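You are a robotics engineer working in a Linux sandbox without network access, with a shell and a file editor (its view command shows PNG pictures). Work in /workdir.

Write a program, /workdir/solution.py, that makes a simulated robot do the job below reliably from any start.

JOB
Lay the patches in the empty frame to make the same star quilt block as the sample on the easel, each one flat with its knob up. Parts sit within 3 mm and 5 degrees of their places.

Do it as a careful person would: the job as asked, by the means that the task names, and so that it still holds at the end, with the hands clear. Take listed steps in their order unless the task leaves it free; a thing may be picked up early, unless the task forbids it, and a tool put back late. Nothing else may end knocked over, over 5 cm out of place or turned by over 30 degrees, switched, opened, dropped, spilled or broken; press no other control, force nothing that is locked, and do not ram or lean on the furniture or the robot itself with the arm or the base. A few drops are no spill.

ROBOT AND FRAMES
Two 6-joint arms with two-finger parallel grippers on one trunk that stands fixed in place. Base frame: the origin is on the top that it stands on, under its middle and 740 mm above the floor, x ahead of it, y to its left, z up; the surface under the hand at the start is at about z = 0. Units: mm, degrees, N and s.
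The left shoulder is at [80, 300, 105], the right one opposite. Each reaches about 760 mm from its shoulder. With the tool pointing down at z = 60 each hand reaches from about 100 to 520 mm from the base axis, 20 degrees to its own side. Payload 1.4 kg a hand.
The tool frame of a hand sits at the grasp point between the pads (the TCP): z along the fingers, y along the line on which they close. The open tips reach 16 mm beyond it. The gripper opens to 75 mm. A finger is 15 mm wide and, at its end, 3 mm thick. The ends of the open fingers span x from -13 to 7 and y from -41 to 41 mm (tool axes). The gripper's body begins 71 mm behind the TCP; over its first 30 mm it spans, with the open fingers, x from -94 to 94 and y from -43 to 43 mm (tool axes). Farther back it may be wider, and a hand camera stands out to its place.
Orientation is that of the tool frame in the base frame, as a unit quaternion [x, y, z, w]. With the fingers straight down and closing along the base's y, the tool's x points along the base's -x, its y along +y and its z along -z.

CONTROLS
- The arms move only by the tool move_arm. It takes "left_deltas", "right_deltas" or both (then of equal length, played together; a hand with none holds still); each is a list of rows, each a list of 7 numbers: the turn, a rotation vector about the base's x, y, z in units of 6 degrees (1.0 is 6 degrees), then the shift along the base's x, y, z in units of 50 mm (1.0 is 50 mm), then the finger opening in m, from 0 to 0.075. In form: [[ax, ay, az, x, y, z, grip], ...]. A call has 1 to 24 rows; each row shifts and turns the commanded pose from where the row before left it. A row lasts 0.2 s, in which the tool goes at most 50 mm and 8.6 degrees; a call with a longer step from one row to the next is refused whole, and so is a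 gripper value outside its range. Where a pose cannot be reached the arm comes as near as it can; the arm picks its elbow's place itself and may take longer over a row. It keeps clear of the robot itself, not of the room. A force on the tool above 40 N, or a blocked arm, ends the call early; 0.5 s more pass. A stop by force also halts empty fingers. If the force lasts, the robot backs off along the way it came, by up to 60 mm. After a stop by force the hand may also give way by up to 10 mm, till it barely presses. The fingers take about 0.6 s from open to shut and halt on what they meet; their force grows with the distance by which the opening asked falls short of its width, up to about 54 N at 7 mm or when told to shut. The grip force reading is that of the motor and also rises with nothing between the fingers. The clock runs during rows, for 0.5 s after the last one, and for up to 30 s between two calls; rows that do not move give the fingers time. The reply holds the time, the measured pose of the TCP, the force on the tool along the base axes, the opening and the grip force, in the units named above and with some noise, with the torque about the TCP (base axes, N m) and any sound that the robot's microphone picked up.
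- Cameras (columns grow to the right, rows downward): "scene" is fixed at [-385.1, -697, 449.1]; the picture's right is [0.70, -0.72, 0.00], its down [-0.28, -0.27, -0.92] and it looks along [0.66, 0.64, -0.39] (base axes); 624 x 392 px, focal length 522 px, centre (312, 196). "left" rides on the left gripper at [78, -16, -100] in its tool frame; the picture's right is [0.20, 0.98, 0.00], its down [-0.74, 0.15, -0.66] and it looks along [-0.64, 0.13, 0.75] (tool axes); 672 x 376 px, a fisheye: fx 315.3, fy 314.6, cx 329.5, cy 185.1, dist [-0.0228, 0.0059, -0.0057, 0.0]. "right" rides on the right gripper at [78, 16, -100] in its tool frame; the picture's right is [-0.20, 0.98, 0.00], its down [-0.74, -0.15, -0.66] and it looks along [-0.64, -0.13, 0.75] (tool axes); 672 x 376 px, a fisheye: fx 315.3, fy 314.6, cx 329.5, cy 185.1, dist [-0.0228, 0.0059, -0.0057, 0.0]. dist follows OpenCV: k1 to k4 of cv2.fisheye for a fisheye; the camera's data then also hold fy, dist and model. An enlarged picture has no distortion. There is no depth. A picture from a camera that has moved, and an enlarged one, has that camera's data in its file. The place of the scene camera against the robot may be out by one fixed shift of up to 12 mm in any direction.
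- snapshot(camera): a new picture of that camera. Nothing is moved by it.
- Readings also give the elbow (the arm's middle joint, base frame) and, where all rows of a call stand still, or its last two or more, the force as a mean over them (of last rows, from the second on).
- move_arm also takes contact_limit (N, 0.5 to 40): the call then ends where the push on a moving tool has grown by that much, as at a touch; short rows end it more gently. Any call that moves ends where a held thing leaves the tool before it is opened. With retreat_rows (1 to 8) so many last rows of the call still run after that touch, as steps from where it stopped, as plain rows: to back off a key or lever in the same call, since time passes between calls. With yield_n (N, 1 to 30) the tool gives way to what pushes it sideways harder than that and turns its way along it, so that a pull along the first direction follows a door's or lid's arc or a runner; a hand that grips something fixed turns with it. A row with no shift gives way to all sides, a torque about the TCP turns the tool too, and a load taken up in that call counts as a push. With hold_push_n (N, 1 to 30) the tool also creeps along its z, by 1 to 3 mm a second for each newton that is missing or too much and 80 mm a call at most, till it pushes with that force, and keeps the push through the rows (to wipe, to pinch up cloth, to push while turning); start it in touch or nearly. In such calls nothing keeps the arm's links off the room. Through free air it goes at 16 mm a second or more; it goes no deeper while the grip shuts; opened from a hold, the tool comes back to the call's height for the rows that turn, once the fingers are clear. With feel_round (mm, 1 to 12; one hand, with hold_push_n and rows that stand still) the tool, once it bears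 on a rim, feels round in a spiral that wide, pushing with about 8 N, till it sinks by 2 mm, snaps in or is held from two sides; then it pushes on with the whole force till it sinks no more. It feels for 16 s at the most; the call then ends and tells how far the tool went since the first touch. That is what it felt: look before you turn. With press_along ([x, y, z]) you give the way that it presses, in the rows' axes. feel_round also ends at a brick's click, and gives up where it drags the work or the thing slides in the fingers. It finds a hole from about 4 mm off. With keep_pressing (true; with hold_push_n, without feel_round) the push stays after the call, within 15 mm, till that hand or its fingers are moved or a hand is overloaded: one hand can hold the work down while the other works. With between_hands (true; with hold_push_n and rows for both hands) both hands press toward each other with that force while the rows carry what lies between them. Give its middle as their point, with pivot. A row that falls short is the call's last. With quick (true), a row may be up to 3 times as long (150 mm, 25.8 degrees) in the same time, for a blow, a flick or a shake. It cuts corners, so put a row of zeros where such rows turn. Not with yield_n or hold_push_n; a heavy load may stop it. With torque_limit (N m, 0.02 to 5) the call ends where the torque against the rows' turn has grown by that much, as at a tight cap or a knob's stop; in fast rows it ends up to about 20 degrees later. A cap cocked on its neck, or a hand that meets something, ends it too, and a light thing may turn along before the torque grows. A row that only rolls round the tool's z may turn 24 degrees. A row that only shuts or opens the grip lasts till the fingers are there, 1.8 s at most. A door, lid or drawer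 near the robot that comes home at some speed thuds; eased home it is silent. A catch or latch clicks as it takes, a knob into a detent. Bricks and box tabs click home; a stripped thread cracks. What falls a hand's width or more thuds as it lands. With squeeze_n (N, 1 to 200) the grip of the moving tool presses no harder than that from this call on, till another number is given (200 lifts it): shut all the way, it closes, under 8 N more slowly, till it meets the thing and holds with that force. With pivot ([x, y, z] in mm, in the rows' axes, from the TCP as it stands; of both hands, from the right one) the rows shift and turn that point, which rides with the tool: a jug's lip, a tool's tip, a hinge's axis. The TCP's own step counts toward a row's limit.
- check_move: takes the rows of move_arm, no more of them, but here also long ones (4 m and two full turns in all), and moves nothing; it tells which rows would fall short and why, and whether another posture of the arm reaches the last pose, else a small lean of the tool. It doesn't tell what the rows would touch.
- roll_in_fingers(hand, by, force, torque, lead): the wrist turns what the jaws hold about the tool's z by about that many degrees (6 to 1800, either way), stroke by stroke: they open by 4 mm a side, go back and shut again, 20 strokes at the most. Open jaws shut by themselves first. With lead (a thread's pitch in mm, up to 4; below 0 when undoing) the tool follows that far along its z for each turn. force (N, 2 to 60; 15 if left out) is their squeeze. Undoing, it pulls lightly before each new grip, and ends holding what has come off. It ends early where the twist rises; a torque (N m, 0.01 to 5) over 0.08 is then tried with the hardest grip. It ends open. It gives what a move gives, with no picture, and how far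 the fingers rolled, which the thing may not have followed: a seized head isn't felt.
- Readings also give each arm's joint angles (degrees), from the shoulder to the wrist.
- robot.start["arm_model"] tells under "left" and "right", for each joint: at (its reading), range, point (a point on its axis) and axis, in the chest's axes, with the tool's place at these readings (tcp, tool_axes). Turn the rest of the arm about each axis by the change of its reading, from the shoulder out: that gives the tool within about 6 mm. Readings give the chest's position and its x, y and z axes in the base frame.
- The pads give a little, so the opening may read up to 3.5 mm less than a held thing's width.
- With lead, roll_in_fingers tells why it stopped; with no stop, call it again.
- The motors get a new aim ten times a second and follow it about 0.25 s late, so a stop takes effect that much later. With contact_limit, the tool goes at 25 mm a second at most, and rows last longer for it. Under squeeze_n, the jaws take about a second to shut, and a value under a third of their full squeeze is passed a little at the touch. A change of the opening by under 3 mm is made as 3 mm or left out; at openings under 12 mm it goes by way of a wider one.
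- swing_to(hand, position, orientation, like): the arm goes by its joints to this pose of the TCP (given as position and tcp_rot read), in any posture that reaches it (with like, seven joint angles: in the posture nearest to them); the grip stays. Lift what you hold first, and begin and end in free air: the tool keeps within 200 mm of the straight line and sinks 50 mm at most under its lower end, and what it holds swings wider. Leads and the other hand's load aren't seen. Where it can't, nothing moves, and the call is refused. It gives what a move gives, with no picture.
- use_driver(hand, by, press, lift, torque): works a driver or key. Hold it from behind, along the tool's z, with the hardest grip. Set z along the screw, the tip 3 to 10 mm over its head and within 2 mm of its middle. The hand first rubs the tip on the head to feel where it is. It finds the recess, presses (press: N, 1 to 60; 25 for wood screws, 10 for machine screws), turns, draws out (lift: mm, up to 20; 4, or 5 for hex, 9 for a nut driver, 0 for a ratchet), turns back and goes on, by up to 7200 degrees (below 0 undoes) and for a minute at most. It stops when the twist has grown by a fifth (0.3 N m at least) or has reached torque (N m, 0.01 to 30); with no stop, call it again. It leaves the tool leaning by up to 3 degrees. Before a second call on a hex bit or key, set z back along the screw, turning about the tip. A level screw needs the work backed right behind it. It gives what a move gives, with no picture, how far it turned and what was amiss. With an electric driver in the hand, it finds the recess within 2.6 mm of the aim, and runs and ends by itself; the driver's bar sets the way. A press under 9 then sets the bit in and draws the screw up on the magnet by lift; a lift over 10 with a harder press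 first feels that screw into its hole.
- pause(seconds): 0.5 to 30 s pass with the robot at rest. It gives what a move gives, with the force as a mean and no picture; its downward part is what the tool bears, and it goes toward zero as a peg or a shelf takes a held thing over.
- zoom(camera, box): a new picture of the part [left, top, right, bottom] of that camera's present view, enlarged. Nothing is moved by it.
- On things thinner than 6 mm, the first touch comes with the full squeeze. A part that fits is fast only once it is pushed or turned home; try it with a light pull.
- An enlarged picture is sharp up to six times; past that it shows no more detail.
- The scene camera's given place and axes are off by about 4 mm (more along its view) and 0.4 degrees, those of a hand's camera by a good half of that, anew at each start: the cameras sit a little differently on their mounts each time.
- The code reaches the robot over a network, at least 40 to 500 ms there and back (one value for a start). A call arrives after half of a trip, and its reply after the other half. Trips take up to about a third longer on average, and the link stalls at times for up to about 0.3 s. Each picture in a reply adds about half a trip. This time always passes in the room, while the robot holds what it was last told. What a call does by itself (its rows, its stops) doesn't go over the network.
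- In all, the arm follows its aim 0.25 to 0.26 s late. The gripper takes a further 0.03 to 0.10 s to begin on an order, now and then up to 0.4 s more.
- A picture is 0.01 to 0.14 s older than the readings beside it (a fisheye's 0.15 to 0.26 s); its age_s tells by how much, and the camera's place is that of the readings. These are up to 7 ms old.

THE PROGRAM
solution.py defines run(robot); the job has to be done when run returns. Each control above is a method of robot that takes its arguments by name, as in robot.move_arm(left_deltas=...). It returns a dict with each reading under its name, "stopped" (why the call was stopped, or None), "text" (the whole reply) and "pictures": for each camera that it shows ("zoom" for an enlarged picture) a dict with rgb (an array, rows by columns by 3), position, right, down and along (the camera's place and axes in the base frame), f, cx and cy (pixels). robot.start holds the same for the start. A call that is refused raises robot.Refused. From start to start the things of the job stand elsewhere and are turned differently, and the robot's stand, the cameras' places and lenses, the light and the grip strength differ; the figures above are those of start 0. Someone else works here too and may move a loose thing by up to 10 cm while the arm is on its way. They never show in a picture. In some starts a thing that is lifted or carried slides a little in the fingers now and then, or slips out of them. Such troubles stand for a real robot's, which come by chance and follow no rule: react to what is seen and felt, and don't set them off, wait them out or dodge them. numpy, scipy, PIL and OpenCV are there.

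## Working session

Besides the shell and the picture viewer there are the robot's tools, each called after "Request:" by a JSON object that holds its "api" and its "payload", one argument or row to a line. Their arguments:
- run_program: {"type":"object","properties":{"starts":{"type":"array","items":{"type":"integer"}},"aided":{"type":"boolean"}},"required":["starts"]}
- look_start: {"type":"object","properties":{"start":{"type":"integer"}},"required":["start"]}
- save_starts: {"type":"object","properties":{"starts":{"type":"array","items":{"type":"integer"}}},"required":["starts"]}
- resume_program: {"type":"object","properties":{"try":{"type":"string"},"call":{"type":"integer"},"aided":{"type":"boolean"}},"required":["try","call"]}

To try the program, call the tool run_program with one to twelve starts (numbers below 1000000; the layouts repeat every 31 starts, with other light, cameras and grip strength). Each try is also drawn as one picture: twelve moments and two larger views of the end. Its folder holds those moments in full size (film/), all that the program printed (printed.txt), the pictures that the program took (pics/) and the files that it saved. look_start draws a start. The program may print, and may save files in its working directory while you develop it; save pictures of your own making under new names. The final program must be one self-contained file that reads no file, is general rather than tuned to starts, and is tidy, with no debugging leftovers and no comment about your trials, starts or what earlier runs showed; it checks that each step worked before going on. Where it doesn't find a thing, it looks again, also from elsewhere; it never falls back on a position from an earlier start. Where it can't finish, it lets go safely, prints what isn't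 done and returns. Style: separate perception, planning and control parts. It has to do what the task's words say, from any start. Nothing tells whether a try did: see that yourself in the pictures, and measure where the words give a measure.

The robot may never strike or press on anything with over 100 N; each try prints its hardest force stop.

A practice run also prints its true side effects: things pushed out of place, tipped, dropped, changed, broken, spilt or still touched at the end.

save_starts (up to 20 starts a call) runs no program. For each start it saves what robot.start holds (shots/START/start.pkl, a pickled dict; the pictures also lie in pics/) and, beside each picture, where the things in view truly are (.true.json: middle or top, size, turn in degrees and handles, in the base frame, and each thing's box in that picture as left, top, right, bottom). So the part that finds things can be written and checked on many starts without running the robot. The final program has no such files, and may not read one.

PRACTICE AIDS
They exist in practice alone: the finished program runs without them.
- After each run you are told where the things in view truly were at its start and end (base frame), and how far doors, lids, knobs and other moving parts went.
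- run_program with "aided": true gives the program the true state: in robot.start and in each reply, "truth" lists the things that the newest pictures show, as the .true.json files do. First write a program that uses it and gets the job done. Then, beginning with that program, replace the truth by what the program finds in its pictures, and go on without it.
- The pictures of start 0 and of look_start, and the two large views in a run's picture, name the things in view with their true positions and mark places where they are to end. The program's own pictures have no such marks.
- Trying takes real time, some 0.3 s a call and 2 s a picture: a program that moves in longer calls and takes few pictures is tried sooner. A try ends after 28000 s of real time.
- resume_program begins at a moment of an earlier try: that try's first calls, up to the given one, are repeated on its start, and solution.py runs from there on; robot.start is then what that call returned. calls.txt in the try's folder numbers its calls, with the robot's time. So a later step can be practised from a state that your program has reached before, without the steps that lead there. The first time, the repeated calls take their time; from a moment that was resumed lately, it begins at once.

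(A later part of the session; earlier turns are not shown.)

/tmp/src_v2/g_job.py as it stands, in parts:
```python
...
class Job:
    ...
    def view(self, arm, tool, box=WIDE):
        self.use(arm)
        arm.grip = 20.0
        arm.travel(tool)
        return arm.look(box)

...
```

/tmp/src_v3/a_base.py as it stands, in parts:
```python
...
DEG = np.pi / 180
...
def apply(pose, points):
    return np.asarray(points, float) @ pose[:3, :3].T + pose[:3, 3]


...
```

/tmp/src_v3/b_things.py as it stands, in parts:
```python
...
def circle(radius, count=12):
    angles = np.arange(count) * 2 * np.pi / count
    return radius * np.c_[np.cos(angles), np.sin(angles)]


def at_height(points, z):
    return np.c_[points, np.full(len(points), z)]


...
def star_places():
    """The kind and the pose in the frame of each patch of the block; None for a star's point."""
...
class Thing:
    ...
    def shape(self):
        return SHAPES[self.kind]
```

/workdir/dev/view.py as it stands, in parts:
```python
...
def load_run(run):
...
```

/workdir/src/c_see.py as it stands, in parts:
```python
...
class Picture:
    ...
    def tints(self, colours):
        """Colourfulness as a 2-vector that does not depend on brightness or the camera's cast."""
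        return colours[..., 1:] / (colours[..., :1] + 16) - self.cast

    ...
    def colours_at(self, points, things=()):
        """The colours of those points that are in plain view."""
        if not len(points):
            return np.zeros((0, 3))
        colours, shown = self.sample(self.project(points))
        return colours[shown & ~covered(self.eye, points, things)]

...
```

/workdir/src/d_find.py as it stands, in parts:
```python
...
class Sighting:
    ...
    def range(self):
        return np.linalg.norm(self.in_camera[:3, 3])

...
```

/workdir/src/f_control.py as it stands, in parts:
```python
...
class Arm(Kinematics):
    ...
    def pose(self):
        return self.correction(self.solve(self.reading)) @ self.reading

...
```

```bash
cd /workdir; cat dev/rec.py dev/view.py dev/ev.py dev/at.py dev/x_faults.py dev/sum.py dev/crop.py dev/hist.py; ls runs | tail -30
```

```text
# ---------------- development only ----------------
import pickle, time
UN = np.r_[1, 1, 1, [1 / DEG] * 3]
np.set_printoptions(suppress=True, precision=1, linewidth=220, legacy='1.25')
DEV = dict(pics=[], keep=[], shows=[], truth=None, t=0, calls=0, file=None)
def note(*a):
    if DEV['file'] is None: DEV['file'] = open('notes.txt', 'w')
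    def f(v):
        if isinstance(v, (float, np.floating)): return f'{v:.2f}'
        if isinstance(v, (tuple, list)): return '(' + ' '.join(map(f, v)) + ')'
        return str(v)
    print(f"[{DEV['calls']} p{len(DEV['pics']) - 1} {DEV['t']:.0f}s]", *map(f, a), file=DEV['file'], flush=True)
def keep(name, *a):
    def plain(v):
        if isinstance(v, Thing): return (v.kind, v.pose.copy())
        if isinstance(v, list): return [plain(x) for x in v]
        return v
    DEV['keep'].append((name, len(DEV['pics']) - 1, *map(plain, a))); finish()
def show(picture, thing): DEV['shows'].append((picture.number, thing.kind, inverse(picture.pose) @ thing.pose))
def truth_in_frame(place):
    T = DEV['truth'] or []
    return [(t['name'][:2], t['centre'], t['yaw'], t['tilt']) for t in T if 'patch' in t['name'] and (t['centre'][2] > 12 or t['tilt']) and t not in DEV.setdefault('told', []) and not DEV['told'].append(t)]
_init = Picture.__init__
def _picture(self, shot, arm, tool, opening):
    _init(self, shot, arm, tool, opening); self.number = len(DEV['pics'])
    DEV['pics'].append(dict(shot={k: v for k, v in shot.items() if k != 'rgb'}, hand=arm.hand, tool=tool, opening=opening, errors=arm.errors.copy(), truth=DEV['truth'], call=DEV['calls']))
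    if self.number % 10 == 0: finish()
Picture.__init__ = _picture
def finish(): pickle.dump({k: v for k, v in DEV.items() if k != 'file'}, open('dev.pkl', 'wb'))
def record(robot):
    DEV['start'] = {k: v for k, v in robot.start.items() if k != 'pictures'}
    class R:
        def __getattr__(self, name):
            v = getattr(robot, name)
            if name in ('start', 'Refused'): return v
            def call(**k):
                r = v(**k); DEV['calls'] += 1; DEV['t'] = r.get('time_s', DEV['t'])
                if r.get('truth'): DEV['truth'] = r['truth']
                return r
            return call
    return R()
"""view.py RUN cols size idx...  : pictures of a run with the fitted things drawn"""
exec(open('/workdir/dev/lib.py').read())
def load_run(run):
    d=glob.glob(f'/workdir/runs/{run}*')[0]; D=pickle.load(open(d+'/dev.pkl','rb'))
    files=sorted(glob.glob(d+'/pics/*zoom.png'))
    def pic(i):
        m=D['pics'][i]; arm=Kinematics(D['start'],m['hand']); arm.errors=m['errors']; arm.hand=m['hand']
        rgb=cv2.imread(files[i+len(files)-len(D['pics']) if D.get('resumed') else i])[...,::-1]
        P=Picture(dict(m['shot'],rgb=rgb),arm,m['tool'],m['opening']); P.rgb=rgb; P.truth=m['truth']; P.call=m['call']
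        P.things=[Thing(k,P.pose@T) for n,k,T in D['shows'] if n==i]
        return P
    return D,pic
if __name__=='__main__':
    D,pic=load_run(sys.argv[1]); cols,size=int(sys.argv[2]),int(sys.argv[3]); idx=[]
    for a in sys.argv[4:]: idx+=list(range(*map(int,a.split(':')))) if ':' in a else [int(a)]
    ims=[]
    for i in idx:
        P=pic(i); im=draw(P,P.things); im=cv2.resize(im,(size,size*im.shape[0]//im.shape[1]),interpolation=cv2.INTER_AREA)
        pad=np.zeros((size,size,3),np.uint8); pad[:im.shape[0]]=im[:size]; ims.append(label(pad,i))
    sheet(ims,cols)
"""ev.py RUNGLOB: only the unusual events of a run"""
import sys,glob,re
for d in sorted(glob.glob(f'/workdir/runs/{sys.argv[1]}*')):
    print('==',d[14:]); out=[]; last=None; n=0
    for l in open(d+'/notes.txt'):
        m=re.match(r'\[(\d+) p(-?\d+) (\d+)s\] (\S+) ?(.*)',l)
        if not m: continue
        c,p,t,k,r=m.groups(); v=[float(x) for x in re.findall(r'-?\d+\.?\d*',r)]; s=None
        if len(sys.argv)>2 and not int(sys.argv[2])<=int(p)<=int(sys.argv[3]): continue
        if k=='MOVE': w=r.split(); s=f'\n{c}/p{p} {w[0][:3]}{w[1][0].upper()}{"*" if "relay" in r else ""}({v[1]:.0f},{v[2]:.0f})'
        elif k=='DROP': s=f'DROP {r.split()[0]}({v[0]:.0f},{v[1]:.0f},{v[2]:.0f})'
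        elif k=='FALLEN': s='f-' if 'None' in r else f'F[p{p} ({v[1]:.0f},{v[2]:.0f},{v[3]:.0f}) {v[4]:.0f}° {v[5]} {v[6]}]'
        elif k=='TROUBLE' and r!='dropped': s='T:'+r.replace('the ','').replace('patch ','')[:34]
        elif k in('OFF','UNCLEAR'): s=k+' '+r[:26]
        elif k=='search': s='s'
        elif k=='NOREACH': s='NR'
        elif k=='BLOCK': s='INSPECT'
        elif k=='down' and v[2]>3.5: s='blocked'
        elif k=='pick' and (not v or v[6]<.75): s=f'pk[p{p} {v[6] if v else None}]'
        if s and s==last and s[0]!='\n': n+=1; out[-1]=f'{s}x{n}'
        elif s: out.append(s); last,n=s,1
    print('\n'.join(x for x in ' '.join(out).split('\n') if len(x.split())>2))
"""at.py cols size RUN:idx:x:y ... : crops round a table spot"""
import sys; A=sys.argv[1:]; sys.argv=['x']; exec(open('/workdir/dev/view.py').read().split("if __name__")[0])
ims=[]; size=int(A[1]); runs={}
for a in A[2:]:
    r,i,x,y=a.split(':'); D,pic=runs.setdefault(r,None) or load_run(r); runs[r]=D,pic
    P=pic(int(i)); p=np.array([float(x),float(y),20]); c=P.project(p); h=62*P.focal/P.to_camera(p)[2]
    im=draw(P,[t for t in P.things if t.kind!='frame'][-1:],k=3,im=cv2.resize(np.ascontiguousarray(P.rgb[...,::-1]),None,fx=3,fy=3,interpolation=cv2.INTER_CUBIC))
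    im=cv2.getRectSubPix(im,(int(6*h),int(6*h)),tuple(map(float,c*3))); ims.append(label(cv2.resize(im,(size,size),interpolation=cv2.INTER_AREA),r[9:]+':'+i))
sheet(ims,int(A[0]))
# practice only: let go of the held patch at chosen moments, to try the recovery
_travel, _take, _line_up = Arm.travel, Job.take, Job.line_up
FAULT = dict(n=0, now=None, job=None, rng=None)
def drop(arm):
    arm.grip = 20.0; arm.send([arm.aim] * 2); arm.grip = 0.0; arm.send([arm.aim] * 4)
    note('DROP', FAULT['now'], (arm.pose @ FAULT['job'].held.in_tool)[:3, 3]); FAULT['now'] = None
    raise Trouble('dropped')
def take(self, move):
    FAULT['now'] = None; FAULT['job'] = self
    if FAULT['rng'] is None: FAULT['rng'] = np.random.default_rng(int(self.loose[0].pose[0, 3] * 100) % 1000)
    _take(self, move); FAULT['n'] += 1
    if move.place and FAULT['n'] % 4 == 0 and FAULT['n'] < 26: FAULT['now'] = str(FAULT['rng'].choice(['way', 'way', 'over', 'over', 'hover']))
def travel(self, pose):
    if FAULT['now'] in ('way', 'over') and FAULT['job'].held:
        aims = self.arcs(map(self.aim_for, self.way_to(pose)), 30.0); r = FAULT['rng']
        if FAULT['now'] == 'way': k = r.integers(2, len(aims))
        else: k = r.choice([i for i, a in enumerate(aims) if distance(a, FAULT['job'].frame.pose) < 125]) + 1
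        self.send(aims[:k]); drop(self)
    _travel(self, pose)
def line_up(self, pose, frame):
    if FAULT['now'] == 'hover':
        arm = self.held.arm; arm.come_down(self.held.tool_for(frame @ shifted(pose, np.r_[FAULT['rng'].normal(0, 2.5, 2), 0])), 5); drop(arm)
    return _line_up(self, pose, frame)
Arm.travel, Job.take, Job.line_up = travel, take, line_up
"""sum.py RUNGLOB [level]: compact account of a run's notes"""
import sys,glob,re,numpy as np
lvl=int(sys.argv[2]) if len(sys.argv)>2 else 1
def nums(s): return [float(x) for x in re.findall(r'-?\d+\.?\d*',s)]
for d in sorted(glob.glob(f'/workdir/runs/{sys.argv[1]}*')):
    try: L=open(d+'/notes.txt').read().splitlines()
    except OSError: continue
    print('==',d[14:]); line=''; bad=False; slides=0; n=0
    def flush():
        global line,bad
        if line and (lvl>1 or bad): print(line)
        line='';bad=False
    for l in L:
        m=re.match(r'\[(\d+) p(-?\d+) (\d+)s\] (\S+) ?(.*)',l)
        if not m: continue
        c,p,t,k,r=m.groups()
        if k!='slide' and k!='send' and slides: line+=f' s{slides}'; slides=0
        if k=='MOVE': flush(); w=r.split(); v=nums(r); n+=1; line=f'{c}/p{p} {w[0][:3]}{w[1][0].upper()}{"*" if "relay" in r else ""} {v[-1]:.0f}° ({v[1]:.0f},{v[2]:.0f})>({v[3]:.0f},{v[4]:.0f}):'
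        elif k=='pick':
            v=nums(r); line+=' pick-None' if not v else f' pk{np.hypot(*v[:2]):.0f}'+(f'!{v[6]}' if v[6]<.85 else ''); bad|=not v or v[6]<.85
        elif k in('inhand','frame'):
            v=nums(r); big=v and k=='inhand' and ' h' in line and (np.linalg.norm(v[:3])>1.2 or np.linalg.norm(v[3:6])>3)
            if not v or v[6]<.75 or big: line+=f' {k[0].upper()}[p{p} '+(f'{v[6]}' if v else 'None')+(f' {v[:6]}' if big else '')+']'; bad=True
        elif k=='print' : pass
        elif k=='hover': line+=' h'
        elif k=='down': v=nums(r); line+=f' d({v[0]},{v[1]},{v[2]})'; bad|=v[2]>2
        elif k=='slide': slides+=1
        elif k=='seated': v=nums(r); line+=f'>{np.hypot(*v[:2]):.1f}'
        elif k=='laid':
            v=nums(r); line+=' L-None' if not v else f' L({v[0]},{v[1]},{v[5]}°)'+(f'!{v[6]}' if v[6]<.8 else ''); bad|=not v or np.hypot(*v[:2])>1.2 or v[6]<.7
        elif k=='send':
            if not r.endswith('None ()'): line+=' STOP['+r[r.index(']')+1:][:90]+']'; bad=True
        elif k in('TROUBLE','OFF'): line+=f' {k}@{c}/p{p} {r}'; bad=True
        elif k=='search': line+=' S'; bad=True
        elif k=='chart': flush(); print('chart',r[:r.index(']')+1])
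        elif k=='sample' and (lvl>1 or '?' in r or 'None' in r): flush(); print('sample p'+p,r[r.index(')')+1:])
        elif k=='BLOCK': flush(); v=np.array(nums(r)).reshape(-1,2); print(f'block p{p} n={len(v)} worst {np.hypot(*v.T).max():.1f}' if len(v) else 'block empty')
        elif k[0].isupper() and k.isupper(): line+=f' {k}@{c}/p{p} {r[:150]}'; bad=True
    flush(); print('moves',n,'last',L[-1][:24])
"""crop.py RUN cols half k idx... : enlarged crops round the held patch / fingertips"""
import sys; A=sys.argv[1:]; sys.argv=['x']; exec(open('/workdir/dev/view.py').read().split("if __name__")[0])
D,pic=load_run(A[0]); cols,half,k=map(int,A[1:4]); ims=[]
for a in A[4:]:
    P=pic(int(a.rstrip('r'))); c=P.project(apply(P.tool,[0,0,14.])); z=P.focal/500
    im=draw(P,[] if a.endswith('r') else [t for t in P.things if t.kind!='frame'][:1],k=4,im=cv2.resize(np.ascontiguousarray(P.rgb[...,::-1]),None,fx=4,fy=4,interpolation=cv2.INTER_CUBIC))
    im=cv2.getRectSubPix(im,(int(8*half*z),int(6*half*z)),tuple(map(float,c*4))); ims.append(label(cv2.resize(im,(2*half*k,3*half*k//2),interpolation=cv2.INTER_AREA),a))
print(P.rgb.shape,P.focal); sheet(ims,cols)
"""hist.py RUNGLOB: shifts of laid bright patches between post-release pictures"""
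import sys,re; A=sys.argv[1:]; sys.argv=['x']; exec(open('/workdir/dev/lib.py').read())
for d in sorted(glob.glob(f'/workdir/runs/{A[0]}*')):
    D=pickle.load(open(d+'/dev.pkl','rb')); L=open(d+'/notes.txt').read(); by={}; last={}
    mv=[(int(m[1]),m[2]) for m in re.finditer(r'p(\d+) \d+s\] MOVE (\w+)',L)]
    for n,k,T in D['shows']: by.setdefault(n,[]).append((k,T))
    out=[]
    for n,S in by.items():
        if S[0][0]!='frame': continue
        for k,T in S[1:]:
            if k=='frame' or SHAPES[k] is POINT: continue
            R=inverse(S[0][1])@T; i=min(range(17),key=lambda i:distance(star_places()[i][1],R)); e=R[:2,3]-star_places()[i][1][:2,3]
            if i in last and np.linalg.norm(e-last[i][1])>float(A[1]): out.append(f'p{last[i][0]}-{n}[{[x for p,x in mv if p<n][-1][:2]}] {k[:2]}{star_places()[i][1][:2,3].round().astype(int).tolist()} {last[i][1].round(1)}>{e.round(1)}')
            last[i]=n,e
    print(d[14:],*out,sep='\n   ')
015_start13
015_start14
016_start13
016_start14
017_start0
017_start13
017_start14
017_start16
018_start0
019_start1
019_start13
019_start21
019_start22
019_start25
019_start4
019_start6
019_start8
020_start31
020_start38
020_start42
020_start46
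020_start47
020_start51
020_start59
020_start8
021_start1
022_start33
022_start34
022_start39
022_start73
```

```bash
cd /workdir; export OMP_NUM_THREADS=1 OPENBLAS_NUM_THREADS=1; sed -i "s|files=sorted(glob.glob(d+'/pics/\*zoom.png'))|files=sorted(glob.glob(d+'/pics/*zoom.png'),key=lambda f:int(f.split('/')[-1].split('_')[0]))|" dev/view.py; cat dev/lib.py; python3 dev/ev.py 022 | cut -c1-330
```

```text
import pickle,glob,cv2,numpy as np,sys,os,time
np.set_printoptions(suppress=True,precision=2,linewidth=200)
for _f in sorted(glob.glob('/workdir/src/[a-z]_*.py')): exec(compile(open(_f).read(),_f,'exec'))
def tool_of(r,h): return pose_of(Rotation.from_quat(r[h+'_tcp_rot']).as_matrix(),r[h+'_position'])
def load_survey(s):
    d=f'/workdir/runs/010_start{s}'; model,chest,log=pickle.load(open(d+'/log.pkl','rb'))
    arms={h:Kinematics({'arm_model':model,'chest position':chest},h) for h in HANDS}
    for h in HANDS: arms[h].hand=h
    pics=[];truth={}
    for (h,q,p,tr,tool),f in zip(log,sorted(glob.glob(d+'/pics/*zoom.png'))):
        p=dict(p,rgb=cv2.imread(f)[...,::-1]); P=Picture(p,arms[h],tool,20); P.rgb=p['rgb']; pics.append(P)
        for t in (tr if isinstance(tr,list) else list(tr.values())[0] if tr else []): truth[(t['name'],tuple(t['centre']))]=t
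    return arms,pics,list(truth.values())
def load_old(run,s=14):
    st=pickle.load(open(f'/workdir/shots/{s}/start.pkl','rb')); arm=Kinematics(st,'right')
    pics=[];last=None
    for name,k,r,cmd in pickle.load(open(f'/workdir/runs/{run}/log.pkl','rb')):
        if 'right_position' in r: last=r
        if name=='zoom':
            p=r['pictures']['zoom']; P=Picture(p,arm,tool_of(last,'right'),last['right_grip_width']); P.rgb=p['rgb']; P.truth=r.get('truth'); pics.append(P)
    return arm,pics
def draw(P,things,im=None,k=1,col=(255,0,255)):
    if im is None:
        im=cv2.resize(np.ascontiguousarray(P.rgb[...,::-1]),None,fx=k,fy=k,interpolation=cv2.INTER_CUBIC)
        cs,_=cv2.findContours(cv2.resize(P.hidden,None,fx=k,fy=k,interpolation=0),cv2.RETR_LIST,cv2.CHAIN_APPROX_SIMPLE); cv2.drawContours(im,cs,-1,(0,255,255),1)
    for t in things:
        e=Edges(P,[t],[o for o in things if o is not t])
        for p,r in zip(e.pixels,e.role): cv2.circle(im,tuple((((p+.5)*k-.5)*16).astype(int)),12,col if r!=FOOT else (255,255,0),-1,cv2.LINE_AA,4)
        if t.kind!='frame':
            for p in P.project(apply(t.pose,at_height(circle(KNOB_RADIUS,16),KNOB_TOP))): cv2.circle(im,tuple((((p+.5)*k-.5)*16).astype(int)),10,(0,255,0),-1,cv2.LINE_AA,4)
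    return im
def sheet(ims,cols,name='/workdir/dev/t.jpg'):
    ims=list(ims)
    while len(ims)%cols: ims.append(ims[0]*0)
    cv2.imwrite(name,np.vstack([np.hstack(ims[i:i+cols]) for i in range(0,len(ims),cols)]),[1,92])
def label(im,t): return cv2.putText(im,str(t),(4,20),0,.6,(0,255,255),2)
KIND={'centre patch':'centre','corner patch':'corner','large triangle patch':'large','blue point patch':'blue','green point patch':'green','empty frame':'frame'}
def true_candidates(t):
    """true poses (knob origin) that a truth entry may mean"""
    k=KIND.get(t['name'])
    if k is None: return k,[]
    x,y,z=t['centre']; yaw=t['yaw']*DEG; z0=t['foot_top_z'][0]
    if k in('centre','corner','frame'): return k,[flat_pose(x,y,yaw,z0)]
    off={'large':(0,-3.6)}.get(k,(-8.6,-8.6)); n=2 if k=='large' else 4
    return k,[flat_pose(x,y,yaw+i*2*np.pi/n,z0)@flat_pose(*off,0) for i in range(n)]
def true_error(thing,truth):
    best=None
    for t in truth:
        k,c=true_candidates(t)
        if k!=thing.kind: continue
        for T in c:
            dy=wrap(yaw_of(thing.pose)-yaw_of(T),thing.shape.period)/DEG
            e=np.r_[thing.pose[:3,3]-T[:3,3],dy]
            if best is None or np.linalg.norm(e)<np.linalg.norm(best): best=e
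    return best
def load_chart(s):
    arms,pics,truth=load_survey(s)
    E,poses,fr,pa=pickle.load(open(f'/workdir/dev/chart{s}.pkl','rb'))
    for a,e in zip(arms.values(),E): a.errors=e
    for P,T in zip(pics,poses): P.pose=T
    return arms,pics,truth,(None if fr is None else Thing('frame',fr)),[Thing(*p) for p in pa]
def mosaic(pics,things,step=2.,z=4):
    g=grid(800,step)+MAP[:2,3]; n=int(len(g)**.5); best=np.full((n,n),520.); im=np.zeros((n,n,3),np.float32)
    for P in pics:
        c,sh=P.from_above(raised(MAP,z),800,step); d=np.linalg.norm(g-P.eye[:2],axis=1).reshape(n,n)
        sh&=P.to_camera(at_height(g,0))[:,2].reshape(n,n)>10
        m=sh&(d<best); best[m]=d[m]; im[m]=c[m]
    im=np.ascontiguousarray((cv2.cvtColor(im,cv2.COLOR_LAB2BGR)**.8*255).astype(np.uint8))
    for t in things:
        p=(apply(t.pose,at_height(t.shape.outline,0))[:,:2]-MAP[:2,3]+800)/step
        cv2.polylines(im,[(p*16).astype(np.int32)],True,(255,0,255),1,cv2.LINE_AA,4)
    return np.ascontiguousarray(im.transpose(1,0,2)[::-1,::-1][int(300/step):int(1150/step)])
== 022_start33
115/p39 corR(204,-338) DROP hover(374,-64,20) F[p43 (375,-65,9) 1° 1.0 1.0] s 
134/p43 corR(376,-67) blocked 
207/p65 larR(478,-169) DROP way(382,-97,66) f- s F[p69 (436,-33,14) 15° 0.71 0.95] s 
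228/p69 larL(436,-34) pk[p70 0.29] T:large is not where it was f- s f- s f- s f- sx41 F[p115 (250,48,12) 49° 0.96 0.69] s 
363/p115 larL(252,47) pk[p116 0.29] T:large is not where it was F[p117 (258,59,-4) 40° 0.8 0.73] s 
372/p117 larR(259,59) pk[p118 0.18] T:large is not where it was F[p119 (245,62,11) 39° 0.73 0.92] s 
383/p119 larR(246,62) pk[p120 0.35] T:large is not where it was F[p121 (257,56,-4) 37° 0.84 0.71] s 
394/p121 larR(259,56) pk[p122 0.39] T:large is not where it was F[p123 (248,61,12) 43° 0.76 0.83] s 
405/p123 larR(250,61) pk[p124 0.14] T:large is not where it was F[p125 (254,60,4) 24° 0.8 0.54] s 
415/p125 larL(255,60) pk[p126 0.42] T:fingers do not get down beside kno f- s f- s F[p129 (251,54,17) 12° 0.79 0.5] s 
430/p129 larL(252,54) pk[p130 0.42] T:fingers missed knob f- s f- s F[p133 (236,50,14) 31° 0.72 0.77] s 
450/p133 larL(238,49) pk[p134 0.27] T:large is not where it was F[p135 (254,50,-4) 40° 0.82 0.75] s 
460/p135 larR(254,51) pk[p136 0.13] T:large is not where it was f- s f- s f- s f- sx41 F[p181 (252,54,5) 44° 0.9 0.65] s 
600/p181 larL(254,52) pk[p182 0.07] T:large is not where it was f- s f- s f- s f- sx41 F[p227 (252,49,2) 51° 0.91 0.67] s 
739/p227 larL(254,47) pk[p228 0.24] T:large is not where it was f- s f- s F[p231 (308,105,1) 22° 0.72 0.62] s 
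754/p231 larR(309,105) pk[p232 0.15] T:large is not where it was F[p233 (249,57,12) 39° 0.78 0.86] s 
765/p233 larR(250,58) pk[p234 0.2] T:large is not where it was
== 022_start34
114/p40 corR(401,-444) DROP over(364,-117,63) F[p43 (365,-116,7) 6° 1.0 1.0] s 
207/p66 larR(484,-116) DROP hover(226,-44,20) 
323/p97 greL(138,19) DROP over(237,-3,82) f- s F[p101 (238,-16,15) 5° 0.72 0.89] s 
346/p101 greL(239,-16) pk[p102 0.61] T:green is not where it was f- s f- s f- s f- sx41 f- s f- s F[p149 (242,-20,16) 3° 0.73 0.89] s 
503/p149 greR(243,-20) pk[p150 0.6] T:green is not where it was f- s F[p152 (238,-15,14) 5° 0.73 0.89] s 
515/p152 greR(240,-16) pk[p153 0.47] T:green is not where it was F[p154 (250,-13,-0) 1° 0.7 0.51] s 
524/p154 greL(252,-14) pk[p155 0.54] T:green is not where it was F[p156 (238,-13,6) 19° 0.79 0.54] s 
537/p156 greL(240,-14) pk[p157 0.71] T:fingers do not get down beside kno F[p158 (244,-14,-2) 22° 0.9 0.58] s 
552/p158 greL(246,-14) pk[p159 0.59] T:fingers do not get down beside kno F[p160 (237,-16,16) 11° 0.71 1.0] s 
565/p160 greR(239,-17) pk[p161 0.54] T:fingers missed knob F[p162 (240,-18,15) 13° 0.74 0.86] s 
575/p162 greR(242,-19) pk[p163 0.6] T:green is not where it was F[p164 (239,-14,7) 3° 0.7 0.61] s 
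584/p164 greL(240,-14) pk[p165 0.44] T:green is not where it was f- s f- s f- s f- sx41 f- s f- s F[p212 (226,-2,9) 1° 0.71 0.72] s 
741/p212 greR(226,-2) pk[p213 0.45] T:fingers missed knob f- s f- s F[p216 (242,-11,14) 17° 0.71 0.82] s 
758/p216 greL(243,-11) pk[p217 0.36] T:green is not where it was F[p218 (235,-18,14) 3° 0.71 1.0] s 
769/p218 greR(237,-19) T:fingers missed knob f- s f- s f- s F[p223 (225,-3,17) 9° 0.82 0.83] s 
790/p223 greL(227,-4) pk[p224 0.46] T:fingers missed knob
== 022_start39
139/p52 corR(485,-323) pk[p53 0.01] T:corner is not where it was s 
167/p60 corR(459,-413) DROP over(322,-116,60) F[p63 (321,-117,17) 6° 1.0 1.0] s 
268/p87 larR(432,-152) DROP over(336,-81,62) f- s f- s f- s f- sx41 f- s F[p135 (338,-81,17) 1° 0.94 1.0] s 
494/p155 greL(246,126) DROP over(273,40,64) s 
510/p158 greL(84,-66) INSPECT 
581/p180 bluL(18,-123) T:fingers do not get down beside kno F[p182 (20,-125,9) 5° 0.82 0.93] s 
596/p182 greL(265,80) INSPECT 
635/p193 greR(360,-248) DROP over(339,-91,64) F[p196 (345,-92,7) 4° 0.78 1.0] s 
651/p196 greR(345,-93) OFF green [ 1.6  2.5  0.   0.  
678/p203 greL(281,16) INSPECT 
722/p215 greR(459,-238) INSPECT 
760/p226 bluR(20,-125) DROP over(189,5,69) f- s f- s f- s F[p232 (195,5,15) 4° 0.7 0.61] s 
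792/p232 bluL(195,7) pk[p233 0.42] T:fingers do not get down beside kno F[p234 (210,12,20) 5° 0.71 0.94] s 
804/p234 bluR(211,13) pk[p235 0.35] T:blue is not where it was f- s f- s f- s f- sx41 F[p280 (214,15,12) 9° 0.92 0.92] s 
965/p280 bluR(214,14) pk[p281 0.74] T:blue is not where it was f- s F[p283 (195,4,17) 7° 0.71 0.78] s 
978/p283 bluL(196,7) pk[p284 0.36] T:blue is not where it was f- s F[p286 (210,14,19) 5° 0.76 0.94] s 
990/p286 bluR(211,14) pk[p287 0.69] T:right arm stopped: stopped in row  f- s F[p289 (204,-9,17) 5° 0.76 0.88] s 
1007/p289 bluL(205,-6) pk[p290 0.49] T:blue is not where it was f- s f- s f- s f- sx41 f- s f- s F[p337 (210,14,-2) 5° 0.73 0.57] s 
1169/p337 bluL(210,13) pk[p338 0.47] T:blue is not where it was F[p339 (208,-4,8) 0° 0.8 0.68] s 
1180/p339 bluR(208,-5) T:fingers do not get down beside kno F[p341 (208,-7,18) 5° 0.72 0.85] s 
1190/p341 bluR(207,-7) blocked INSPECT OFF green [ 1.5 -4.7  0.   0.  
1234/p355 greR(192,-19) INSPECT 
1269/p366 bluR(-0,83) INSPECT NR 
1327/p381 bluR(187,-225) INSPECT OFF large [-1.2 -2.1  0.   0.  
1365/p393 larL(177,-49) OFF blue [ 1.2 -2.3  0.   0.   
1389/p401 bluL(284,-105) pk[p402 0.68] INSPECT
== 022_start73
76/p31 corR(124,140) pk[p32 0.73] 
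172/p58 larR(176,-687) pk[p59 0.68] T:large is not where it was s 
200/p66 larR(504,-473) DROP over(325,-245,64) F[p69 (327,-242,10) 12° 0.94 1.0] s 
282/p87 cenR(532,-98) DROP over(318,-289,64) F[p90 (319,-288,14) 6° 0.96 0.94] s 
298/p90 cenR(319,-288) pk[p91 0.74] 
315/p96 greR(316,-110) INSPECT 
371/p115 bluR(506,-190) DROP way(404,-210,62) f- s f- s f- s f- sx41 f- s f- s f- s f- s 
513/p165 greR(413,-496) INSPECT sx40 f- s f- s F[p219 (376,-259,14) 4° 0.71 0.81] s 
657/p219 bluR(374,-260) pk[p220 0.61] T:fingers missed knob f- s f- s f- s f- sx41 f- s f- s f- s f- s 
794/p268 bluR(332,-498) INSPECT sx40 F[p320 (386,-249,9) 22° 0.78 0.57] s 
933/p320 bluR(386,-250) pk[p321 0.41] T:blue is not where it was f- s f- s f- s f- sx41 f- s f- s F[p368 (385,-257,7) 7° 0.7 0.75] s 
1064/p368 bluR(384,-258) pk[p369 0.56] T:blue is not where it was f- s F[p371 (366,-247,11) 7° 0.71 0.82] s 
1073/p371 bluR(365,-248) pk[p372 0.6] T:blue is not where it was f- s F[p374 (368,-249,16) 1° 0.74 0.9] s 
1083/p374 bluR(366,-249) pk[p375 0.71] T:fingers missed knob f- s f- s f- s F[p379 (370,-266,10) 7° 0.71 0.88] s 
1102/p379 bluR(369,-267) pk[p380 0.68] OFF large [ 0.7 -2.8  0.   0.  
1123/p385 larR(379,-301) DROP hover(381,-293,17) OFF blue [ 1.4 -2.6  0.   0.   
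1145/p389 bluR*(366,-269) pk[p390 0.58] T:blue is not where it was f- s f- s f- s F[p394 (472,-201,1) 18° 0.79 0.86] s 
1181/p400 greR(94,-588) INSPECT 
1211/p411 bluR(472,-200) pk[p412 0.43] T:blue is not where it was F[p413 (580,-311,15) 11° 0.73 0.89] s 
1236/p416 greR(379,62) DROP hover(276,-359,20) F[p420 (274,-356,16) 7° 0.94 0.97] s 
1256/p420 greR(273,-356) T:fingers missed knob F[p422 (276,-358,10) 7° 0.94 1.0] s 
1266/p422 greR(276,-358) INSPECT 
1296/p433 bluR(142,-344) T:right arm stopped: out of reach 
1301/p433 bluR*(142,-344) T:a move was refused: row 23 steps f
```

```bash
cd /workdir; export OMP_NUM_THREADS=1 OPENBLAS_NUM_THREADS=1; python3 dev/at.py 4 300 022_start33:68:389:-96 022_start33:71:389:-96 022_start39:88:338:-81 022_start39:90:338:-81 022_start39:229:205:10 022_start39:230:205:10 022_start39:231:205:10 022_start39:232:205:10 022_start73:394:480:-201 022_start73:411:480:-201 022_start73:420:274:-356 022_start39:181:20:-125
```

```text
(no output)
```

View /workdir/dev/t.jpg

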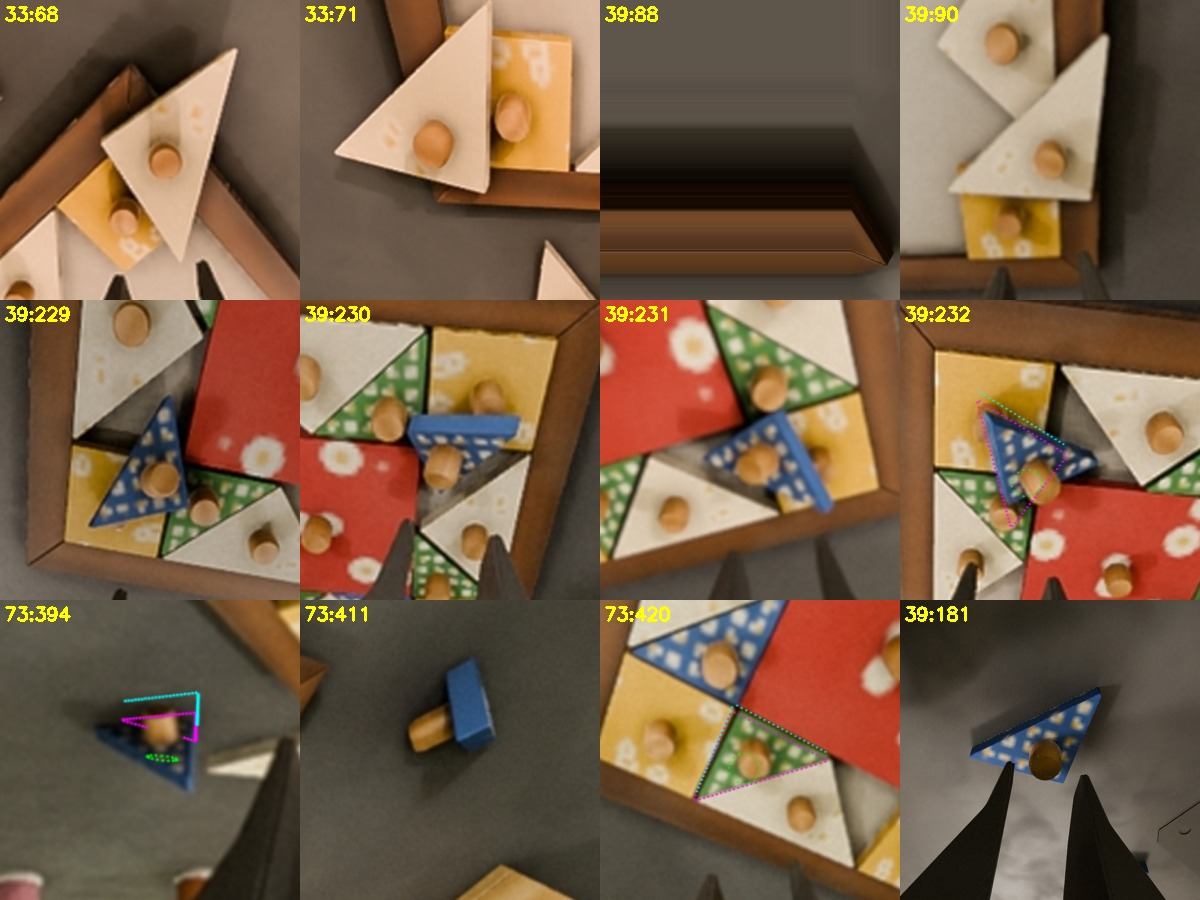

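```bash
cd /workdir; for s in 39 73; do grep -E "\] (MOVE|laid) " runs/022_start$s/notes.txt | grep -A1 -E "MOVE (green|blue)" | grep laid | cut -c1-90 | head -9; done; grep -A14 "p433 .*MOVE blue" runs/022_start73/notes.txt | cut -c1-420 | head -14
```

```text
[538 p167 1305s] laid None
[580 p180 1407s] laid ([ 0. -0.  0.  0.  0.  0.] 1.00 1.00)
[614 p188 1488s] laid None
[675 p203 1640s] laid ([1. 1. 0. 0. 0. 0.] 1.00 1.00)
[701 p210 1690s] laid None
[742 p221 1800s] laid None
[1216 p350 3252s] laid None
[1251 p361 3343s] laid None
[1292 p373 3450s] laid None
[336 p103 805s] laid None
[370 p115 891s] laid ([0.3 0.5 0.  0.  0.  0. ] 1.00 1.00)
[531 p171 1389s] laid None
[812 p274 2295s] laid None
[1122 p385 3278s] laid ([-0.5  0.3  0.   0.   0.   0. ] 1.00 1.00)
[1198 p406 3475s] laid None
[1283 p428 3700s] laid None
[1296 p433 3742s] MOVE blue right 11.50 [ 141.5 -344.4] [ 31.8 -58.2] lay lean -10.00
[1297 p433 3754s] send right 34 [ 0.6 -0.2 -0.2  0.3 -0.2  0.2] 25.50 None ()
[1298 p433 3757s] send right 34 [ 1.2  0.6 10.8  0.3 -0.3  0.2] 25.50 None (right hand out of reach, approached as far as the arm can)
[1298 p433 3757s] time_s: 3756.8
left_position: [199.8, 461.4, 130.6]
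left_tcp_rot: [-0.432, 0.902, -0.003, 0.007]
left_force: [1.1, -0.1, -0.7]
left_ft_torque: [0.0, -0.03, 0.0]
left_grip_width: 22.7
left_grasp_force: 0.0
left_joint angles: [-50.0, -3.8, 0.0, 106.9, 76.3, 89.3, 1.2]
left_elbow: [61.9, 301.9, 368.0]
right_position: [146.3, -340.2, 59.3]
right_tcp_rot: [-0.29, 0.954, -0.021, -0.077]
```

```bash
cd /workdir; grep -A32 "p433 .*MOVE blue" runs/022_start73/notes.txt | cut -c1-300 | tail -17; sed -n 1293,1304p runs/022_start73/calls.txt | cut -c1-200
```

```text
right_tcp_rot: [-0.29, 0.954, -0.021, -0.077]
right_force: [0.2, -0.2, 2.1]
right_ft_torque: [-0.03, 0.06, 0.01]
right_grip_width: 25.5
right_grasp_force: 0.0
right_joint angles: [-0.8, -25.0, 0.0, 141.2, 71.5, 94.9, -34.2]
right_elbow: [-31.9, -299.0, 344.0]
right hand out of reach, approached as far as the arm can: row 9 (row 9: the arm would meet the robot's body; short by 10.0 mm and 0.0 degrees)
right joints allow a turn about the tool's z of: [0.0, 0.0]
chest position: [0.1, -0.1, 105.1]
chest axes: [[1.0, 0.0, 0.0], [0.0, 1.0, 0.0], [0.0, 0.0, 1.0]]
[1298 p433 3757s] TROUBLE the right arm stopped: out of reach
[1299 p433 3758s] send right 3 [-0.3  0.4  1.1  0.4 -0.6  0. ] 25.50 None ()
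[1300 p433 3761s] send right 6 [-2.2 -0.2 -0.4  0.2 -0.2 -0.1] 25.50 None ()
[1301 p433 3761s] MOVE blue right 17.49 [ 141.5 -344.4] [ 154. -480.] relay lean -25.00
[1301 p433 3761s] TROUBLE a move was refused: row 23 steps farther than a row can; nothing moved
[1302 p433 3770s] send right 22 [-2.3  0.6  0.4 -0.5 -0.1  0.3] 25.50 None ()
1293 3734.1 s zoom
1294 3741.8 s move_arm
1295 3742.2 s zoom
1296 3748.2 s check_move
1297 3754.0 s move_arm
1298 3756.8 s move_arm
1299 3758.4 s move_arm
1300 3760.6 s move_arm
1301 3764.3 s check_move
1302 3770.3 s move_arm
```

```bash
cd /workdir; export OMP_NUM_THREADS=1 OPENBLAS_NUM_THREADS=1; cat > dev/t30.py <<'E'
import sys; sys.argv=['x']; exec(open('/workdir/dev/view.py').read().split("if __name__")[0])
for run in ['019_start13','019_start4','019_start1','019_start22','020_start47','020_start51','020_start59','020_start38','022_start33','022_start39']:
    D,pic=load_run(run); n=len(D['pics']); S={k:[] for k in ('top','side','rail','corner','large')}
    idx=range(n-5,n) if run[:3]!='022' else [66,67,68] if run.endswith('33') else [229,230,231]
    for i in idx:
        P=pic(i); fr=[t for t in P.things if t.kind=='frame']
        if not fr: continue
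        T=[Thing(k or 'blue',fr[0].pose@p) for k,p in star_places()]
        S['rail'].append(P.colours_at(apply(fr[0].pose,fr[0].shape.face),T))
        for t in T:
            if t.kind=='corner' or t.kind=='large' and run[:3]!='022':
                S[t.kind].append(P.colours_at(apply(t.pose,t.shape.face),T))
                S['top'].append(P.colours_at(apply(t.pose,at_height(circle(3),22))))
                S['side'].append(P.colours_at(apply(t.pose,at_height(circle(2),11))))
        for k in S: S[k]=[np.c_[c[:,0],P.tints(c)] if c.shape[1]==3 and not isinstance(c,np.matrix) else c for c in S[k]]; S[k]=[np.matrix(c) for c in S[k]]
    o=run[9:]
    for k,v in S.items():
        if not v: continue
        v=np.asarray(np.vstack(v)); h=np.arctan2(v[:,2],v[:,1])/DEG; s=np.hypot(v[:,1],v[:,2]); q=lambda a:np.percentile(a,[10,90])
        if k=='large': o+=' cream s%.2f L%.0f'%(np.median(s),np.median(v[:,0])); continue
        o+=f' {k} h%.0f-%.0f s%.2f-%.2f L%.0f-%.0f |'%(*q(h),*q(s),*q(v[:,0]))
    print(o)
E
python3 dev/t30.py 2>&1 | grep -v Warn
```

```text
13 top h61-69 s0.19-0.56 L60-85 | side h62-69 s0.23-0.72 L41-84 | rail h52-61 s0.30-0.57 L33-61 | corner h74-88 s0.12-0.71 L63-92 | cream s0.02 L89
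4 top h54-65 s0.16-0.36 L51-59 | side h60-66 s0.22-0.72 L28-57 | rail h48-59 s0.21-0.57 L24-45 | corner h69-79 s0.07-0.65 L47-65 | cream s0.05 L67
1 top h56-69 s0.17-0.43 L57-73 | side h63-69 s0.27-0.71 L31-70 | rail h47-60 s0.18-0.58 L26-53 | corner h75-81 s0.11-0.68 L55-81 | cream s0.03 L78
22 top h63-68 s0.28-0.55 L54-69 | side h64-67 s0.33-0.73 L34-67 | rail h49-58 s0.28-0.57 L24-47 | corner h79-81 s0.17-0.66 L61-76 | cream s0.03 L77
47 top h61-68 s0.30-0.58 L49-65 | side h63-67 s0.35-0.72 L29-61 | rail h49-58 s0.28-0.58 L23-45 | corner h75-80 s0.18-0.68 L56-73 | cream s0.04 L72
51 top h64-71 s0.25-0.46 L55-64 | side h66-70 s0.33-0.69 L34-63 | rail h53-62 s0.27-0.57 L24-42 | corner h78-83 s0.17-0.66 L56-72 | cream s0.03 L75
59 top h57-66 s0.23-0.46 L57-73 | side h61-66 s0.27-0.72 L29-71 | rail h48-56 s0.28-0.57 L29-50 | corner h74-78 s0.12-0.62 L61-80 | cream s0.03 L80
38 top h57-67 s0.20-0.44 L54-71 | side h61-68 s0.24-0.75 L33-66 | rail h49-59 s0.23-0.56 L28-51 | corner h71-80 s0.12-0.58 L59-78 | cream s0.03 L74
33 top h61-66 s0.23-0.37 L64-71 | side h61-64 s0.26-0.70 L43-69 | rail h44-59 s0.04-0.52 L32-72 | corner h72-83 s0.03-0.56 L58-78 |
39 top h-88-69 s0.23-0.67 L38-66 | side h-53-66 s0.28-0.77 L23-59 | rail h47-59 s0.26-0.57 L19-42 | corner h66-80 s0.14-0.70 L44-74 |
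```

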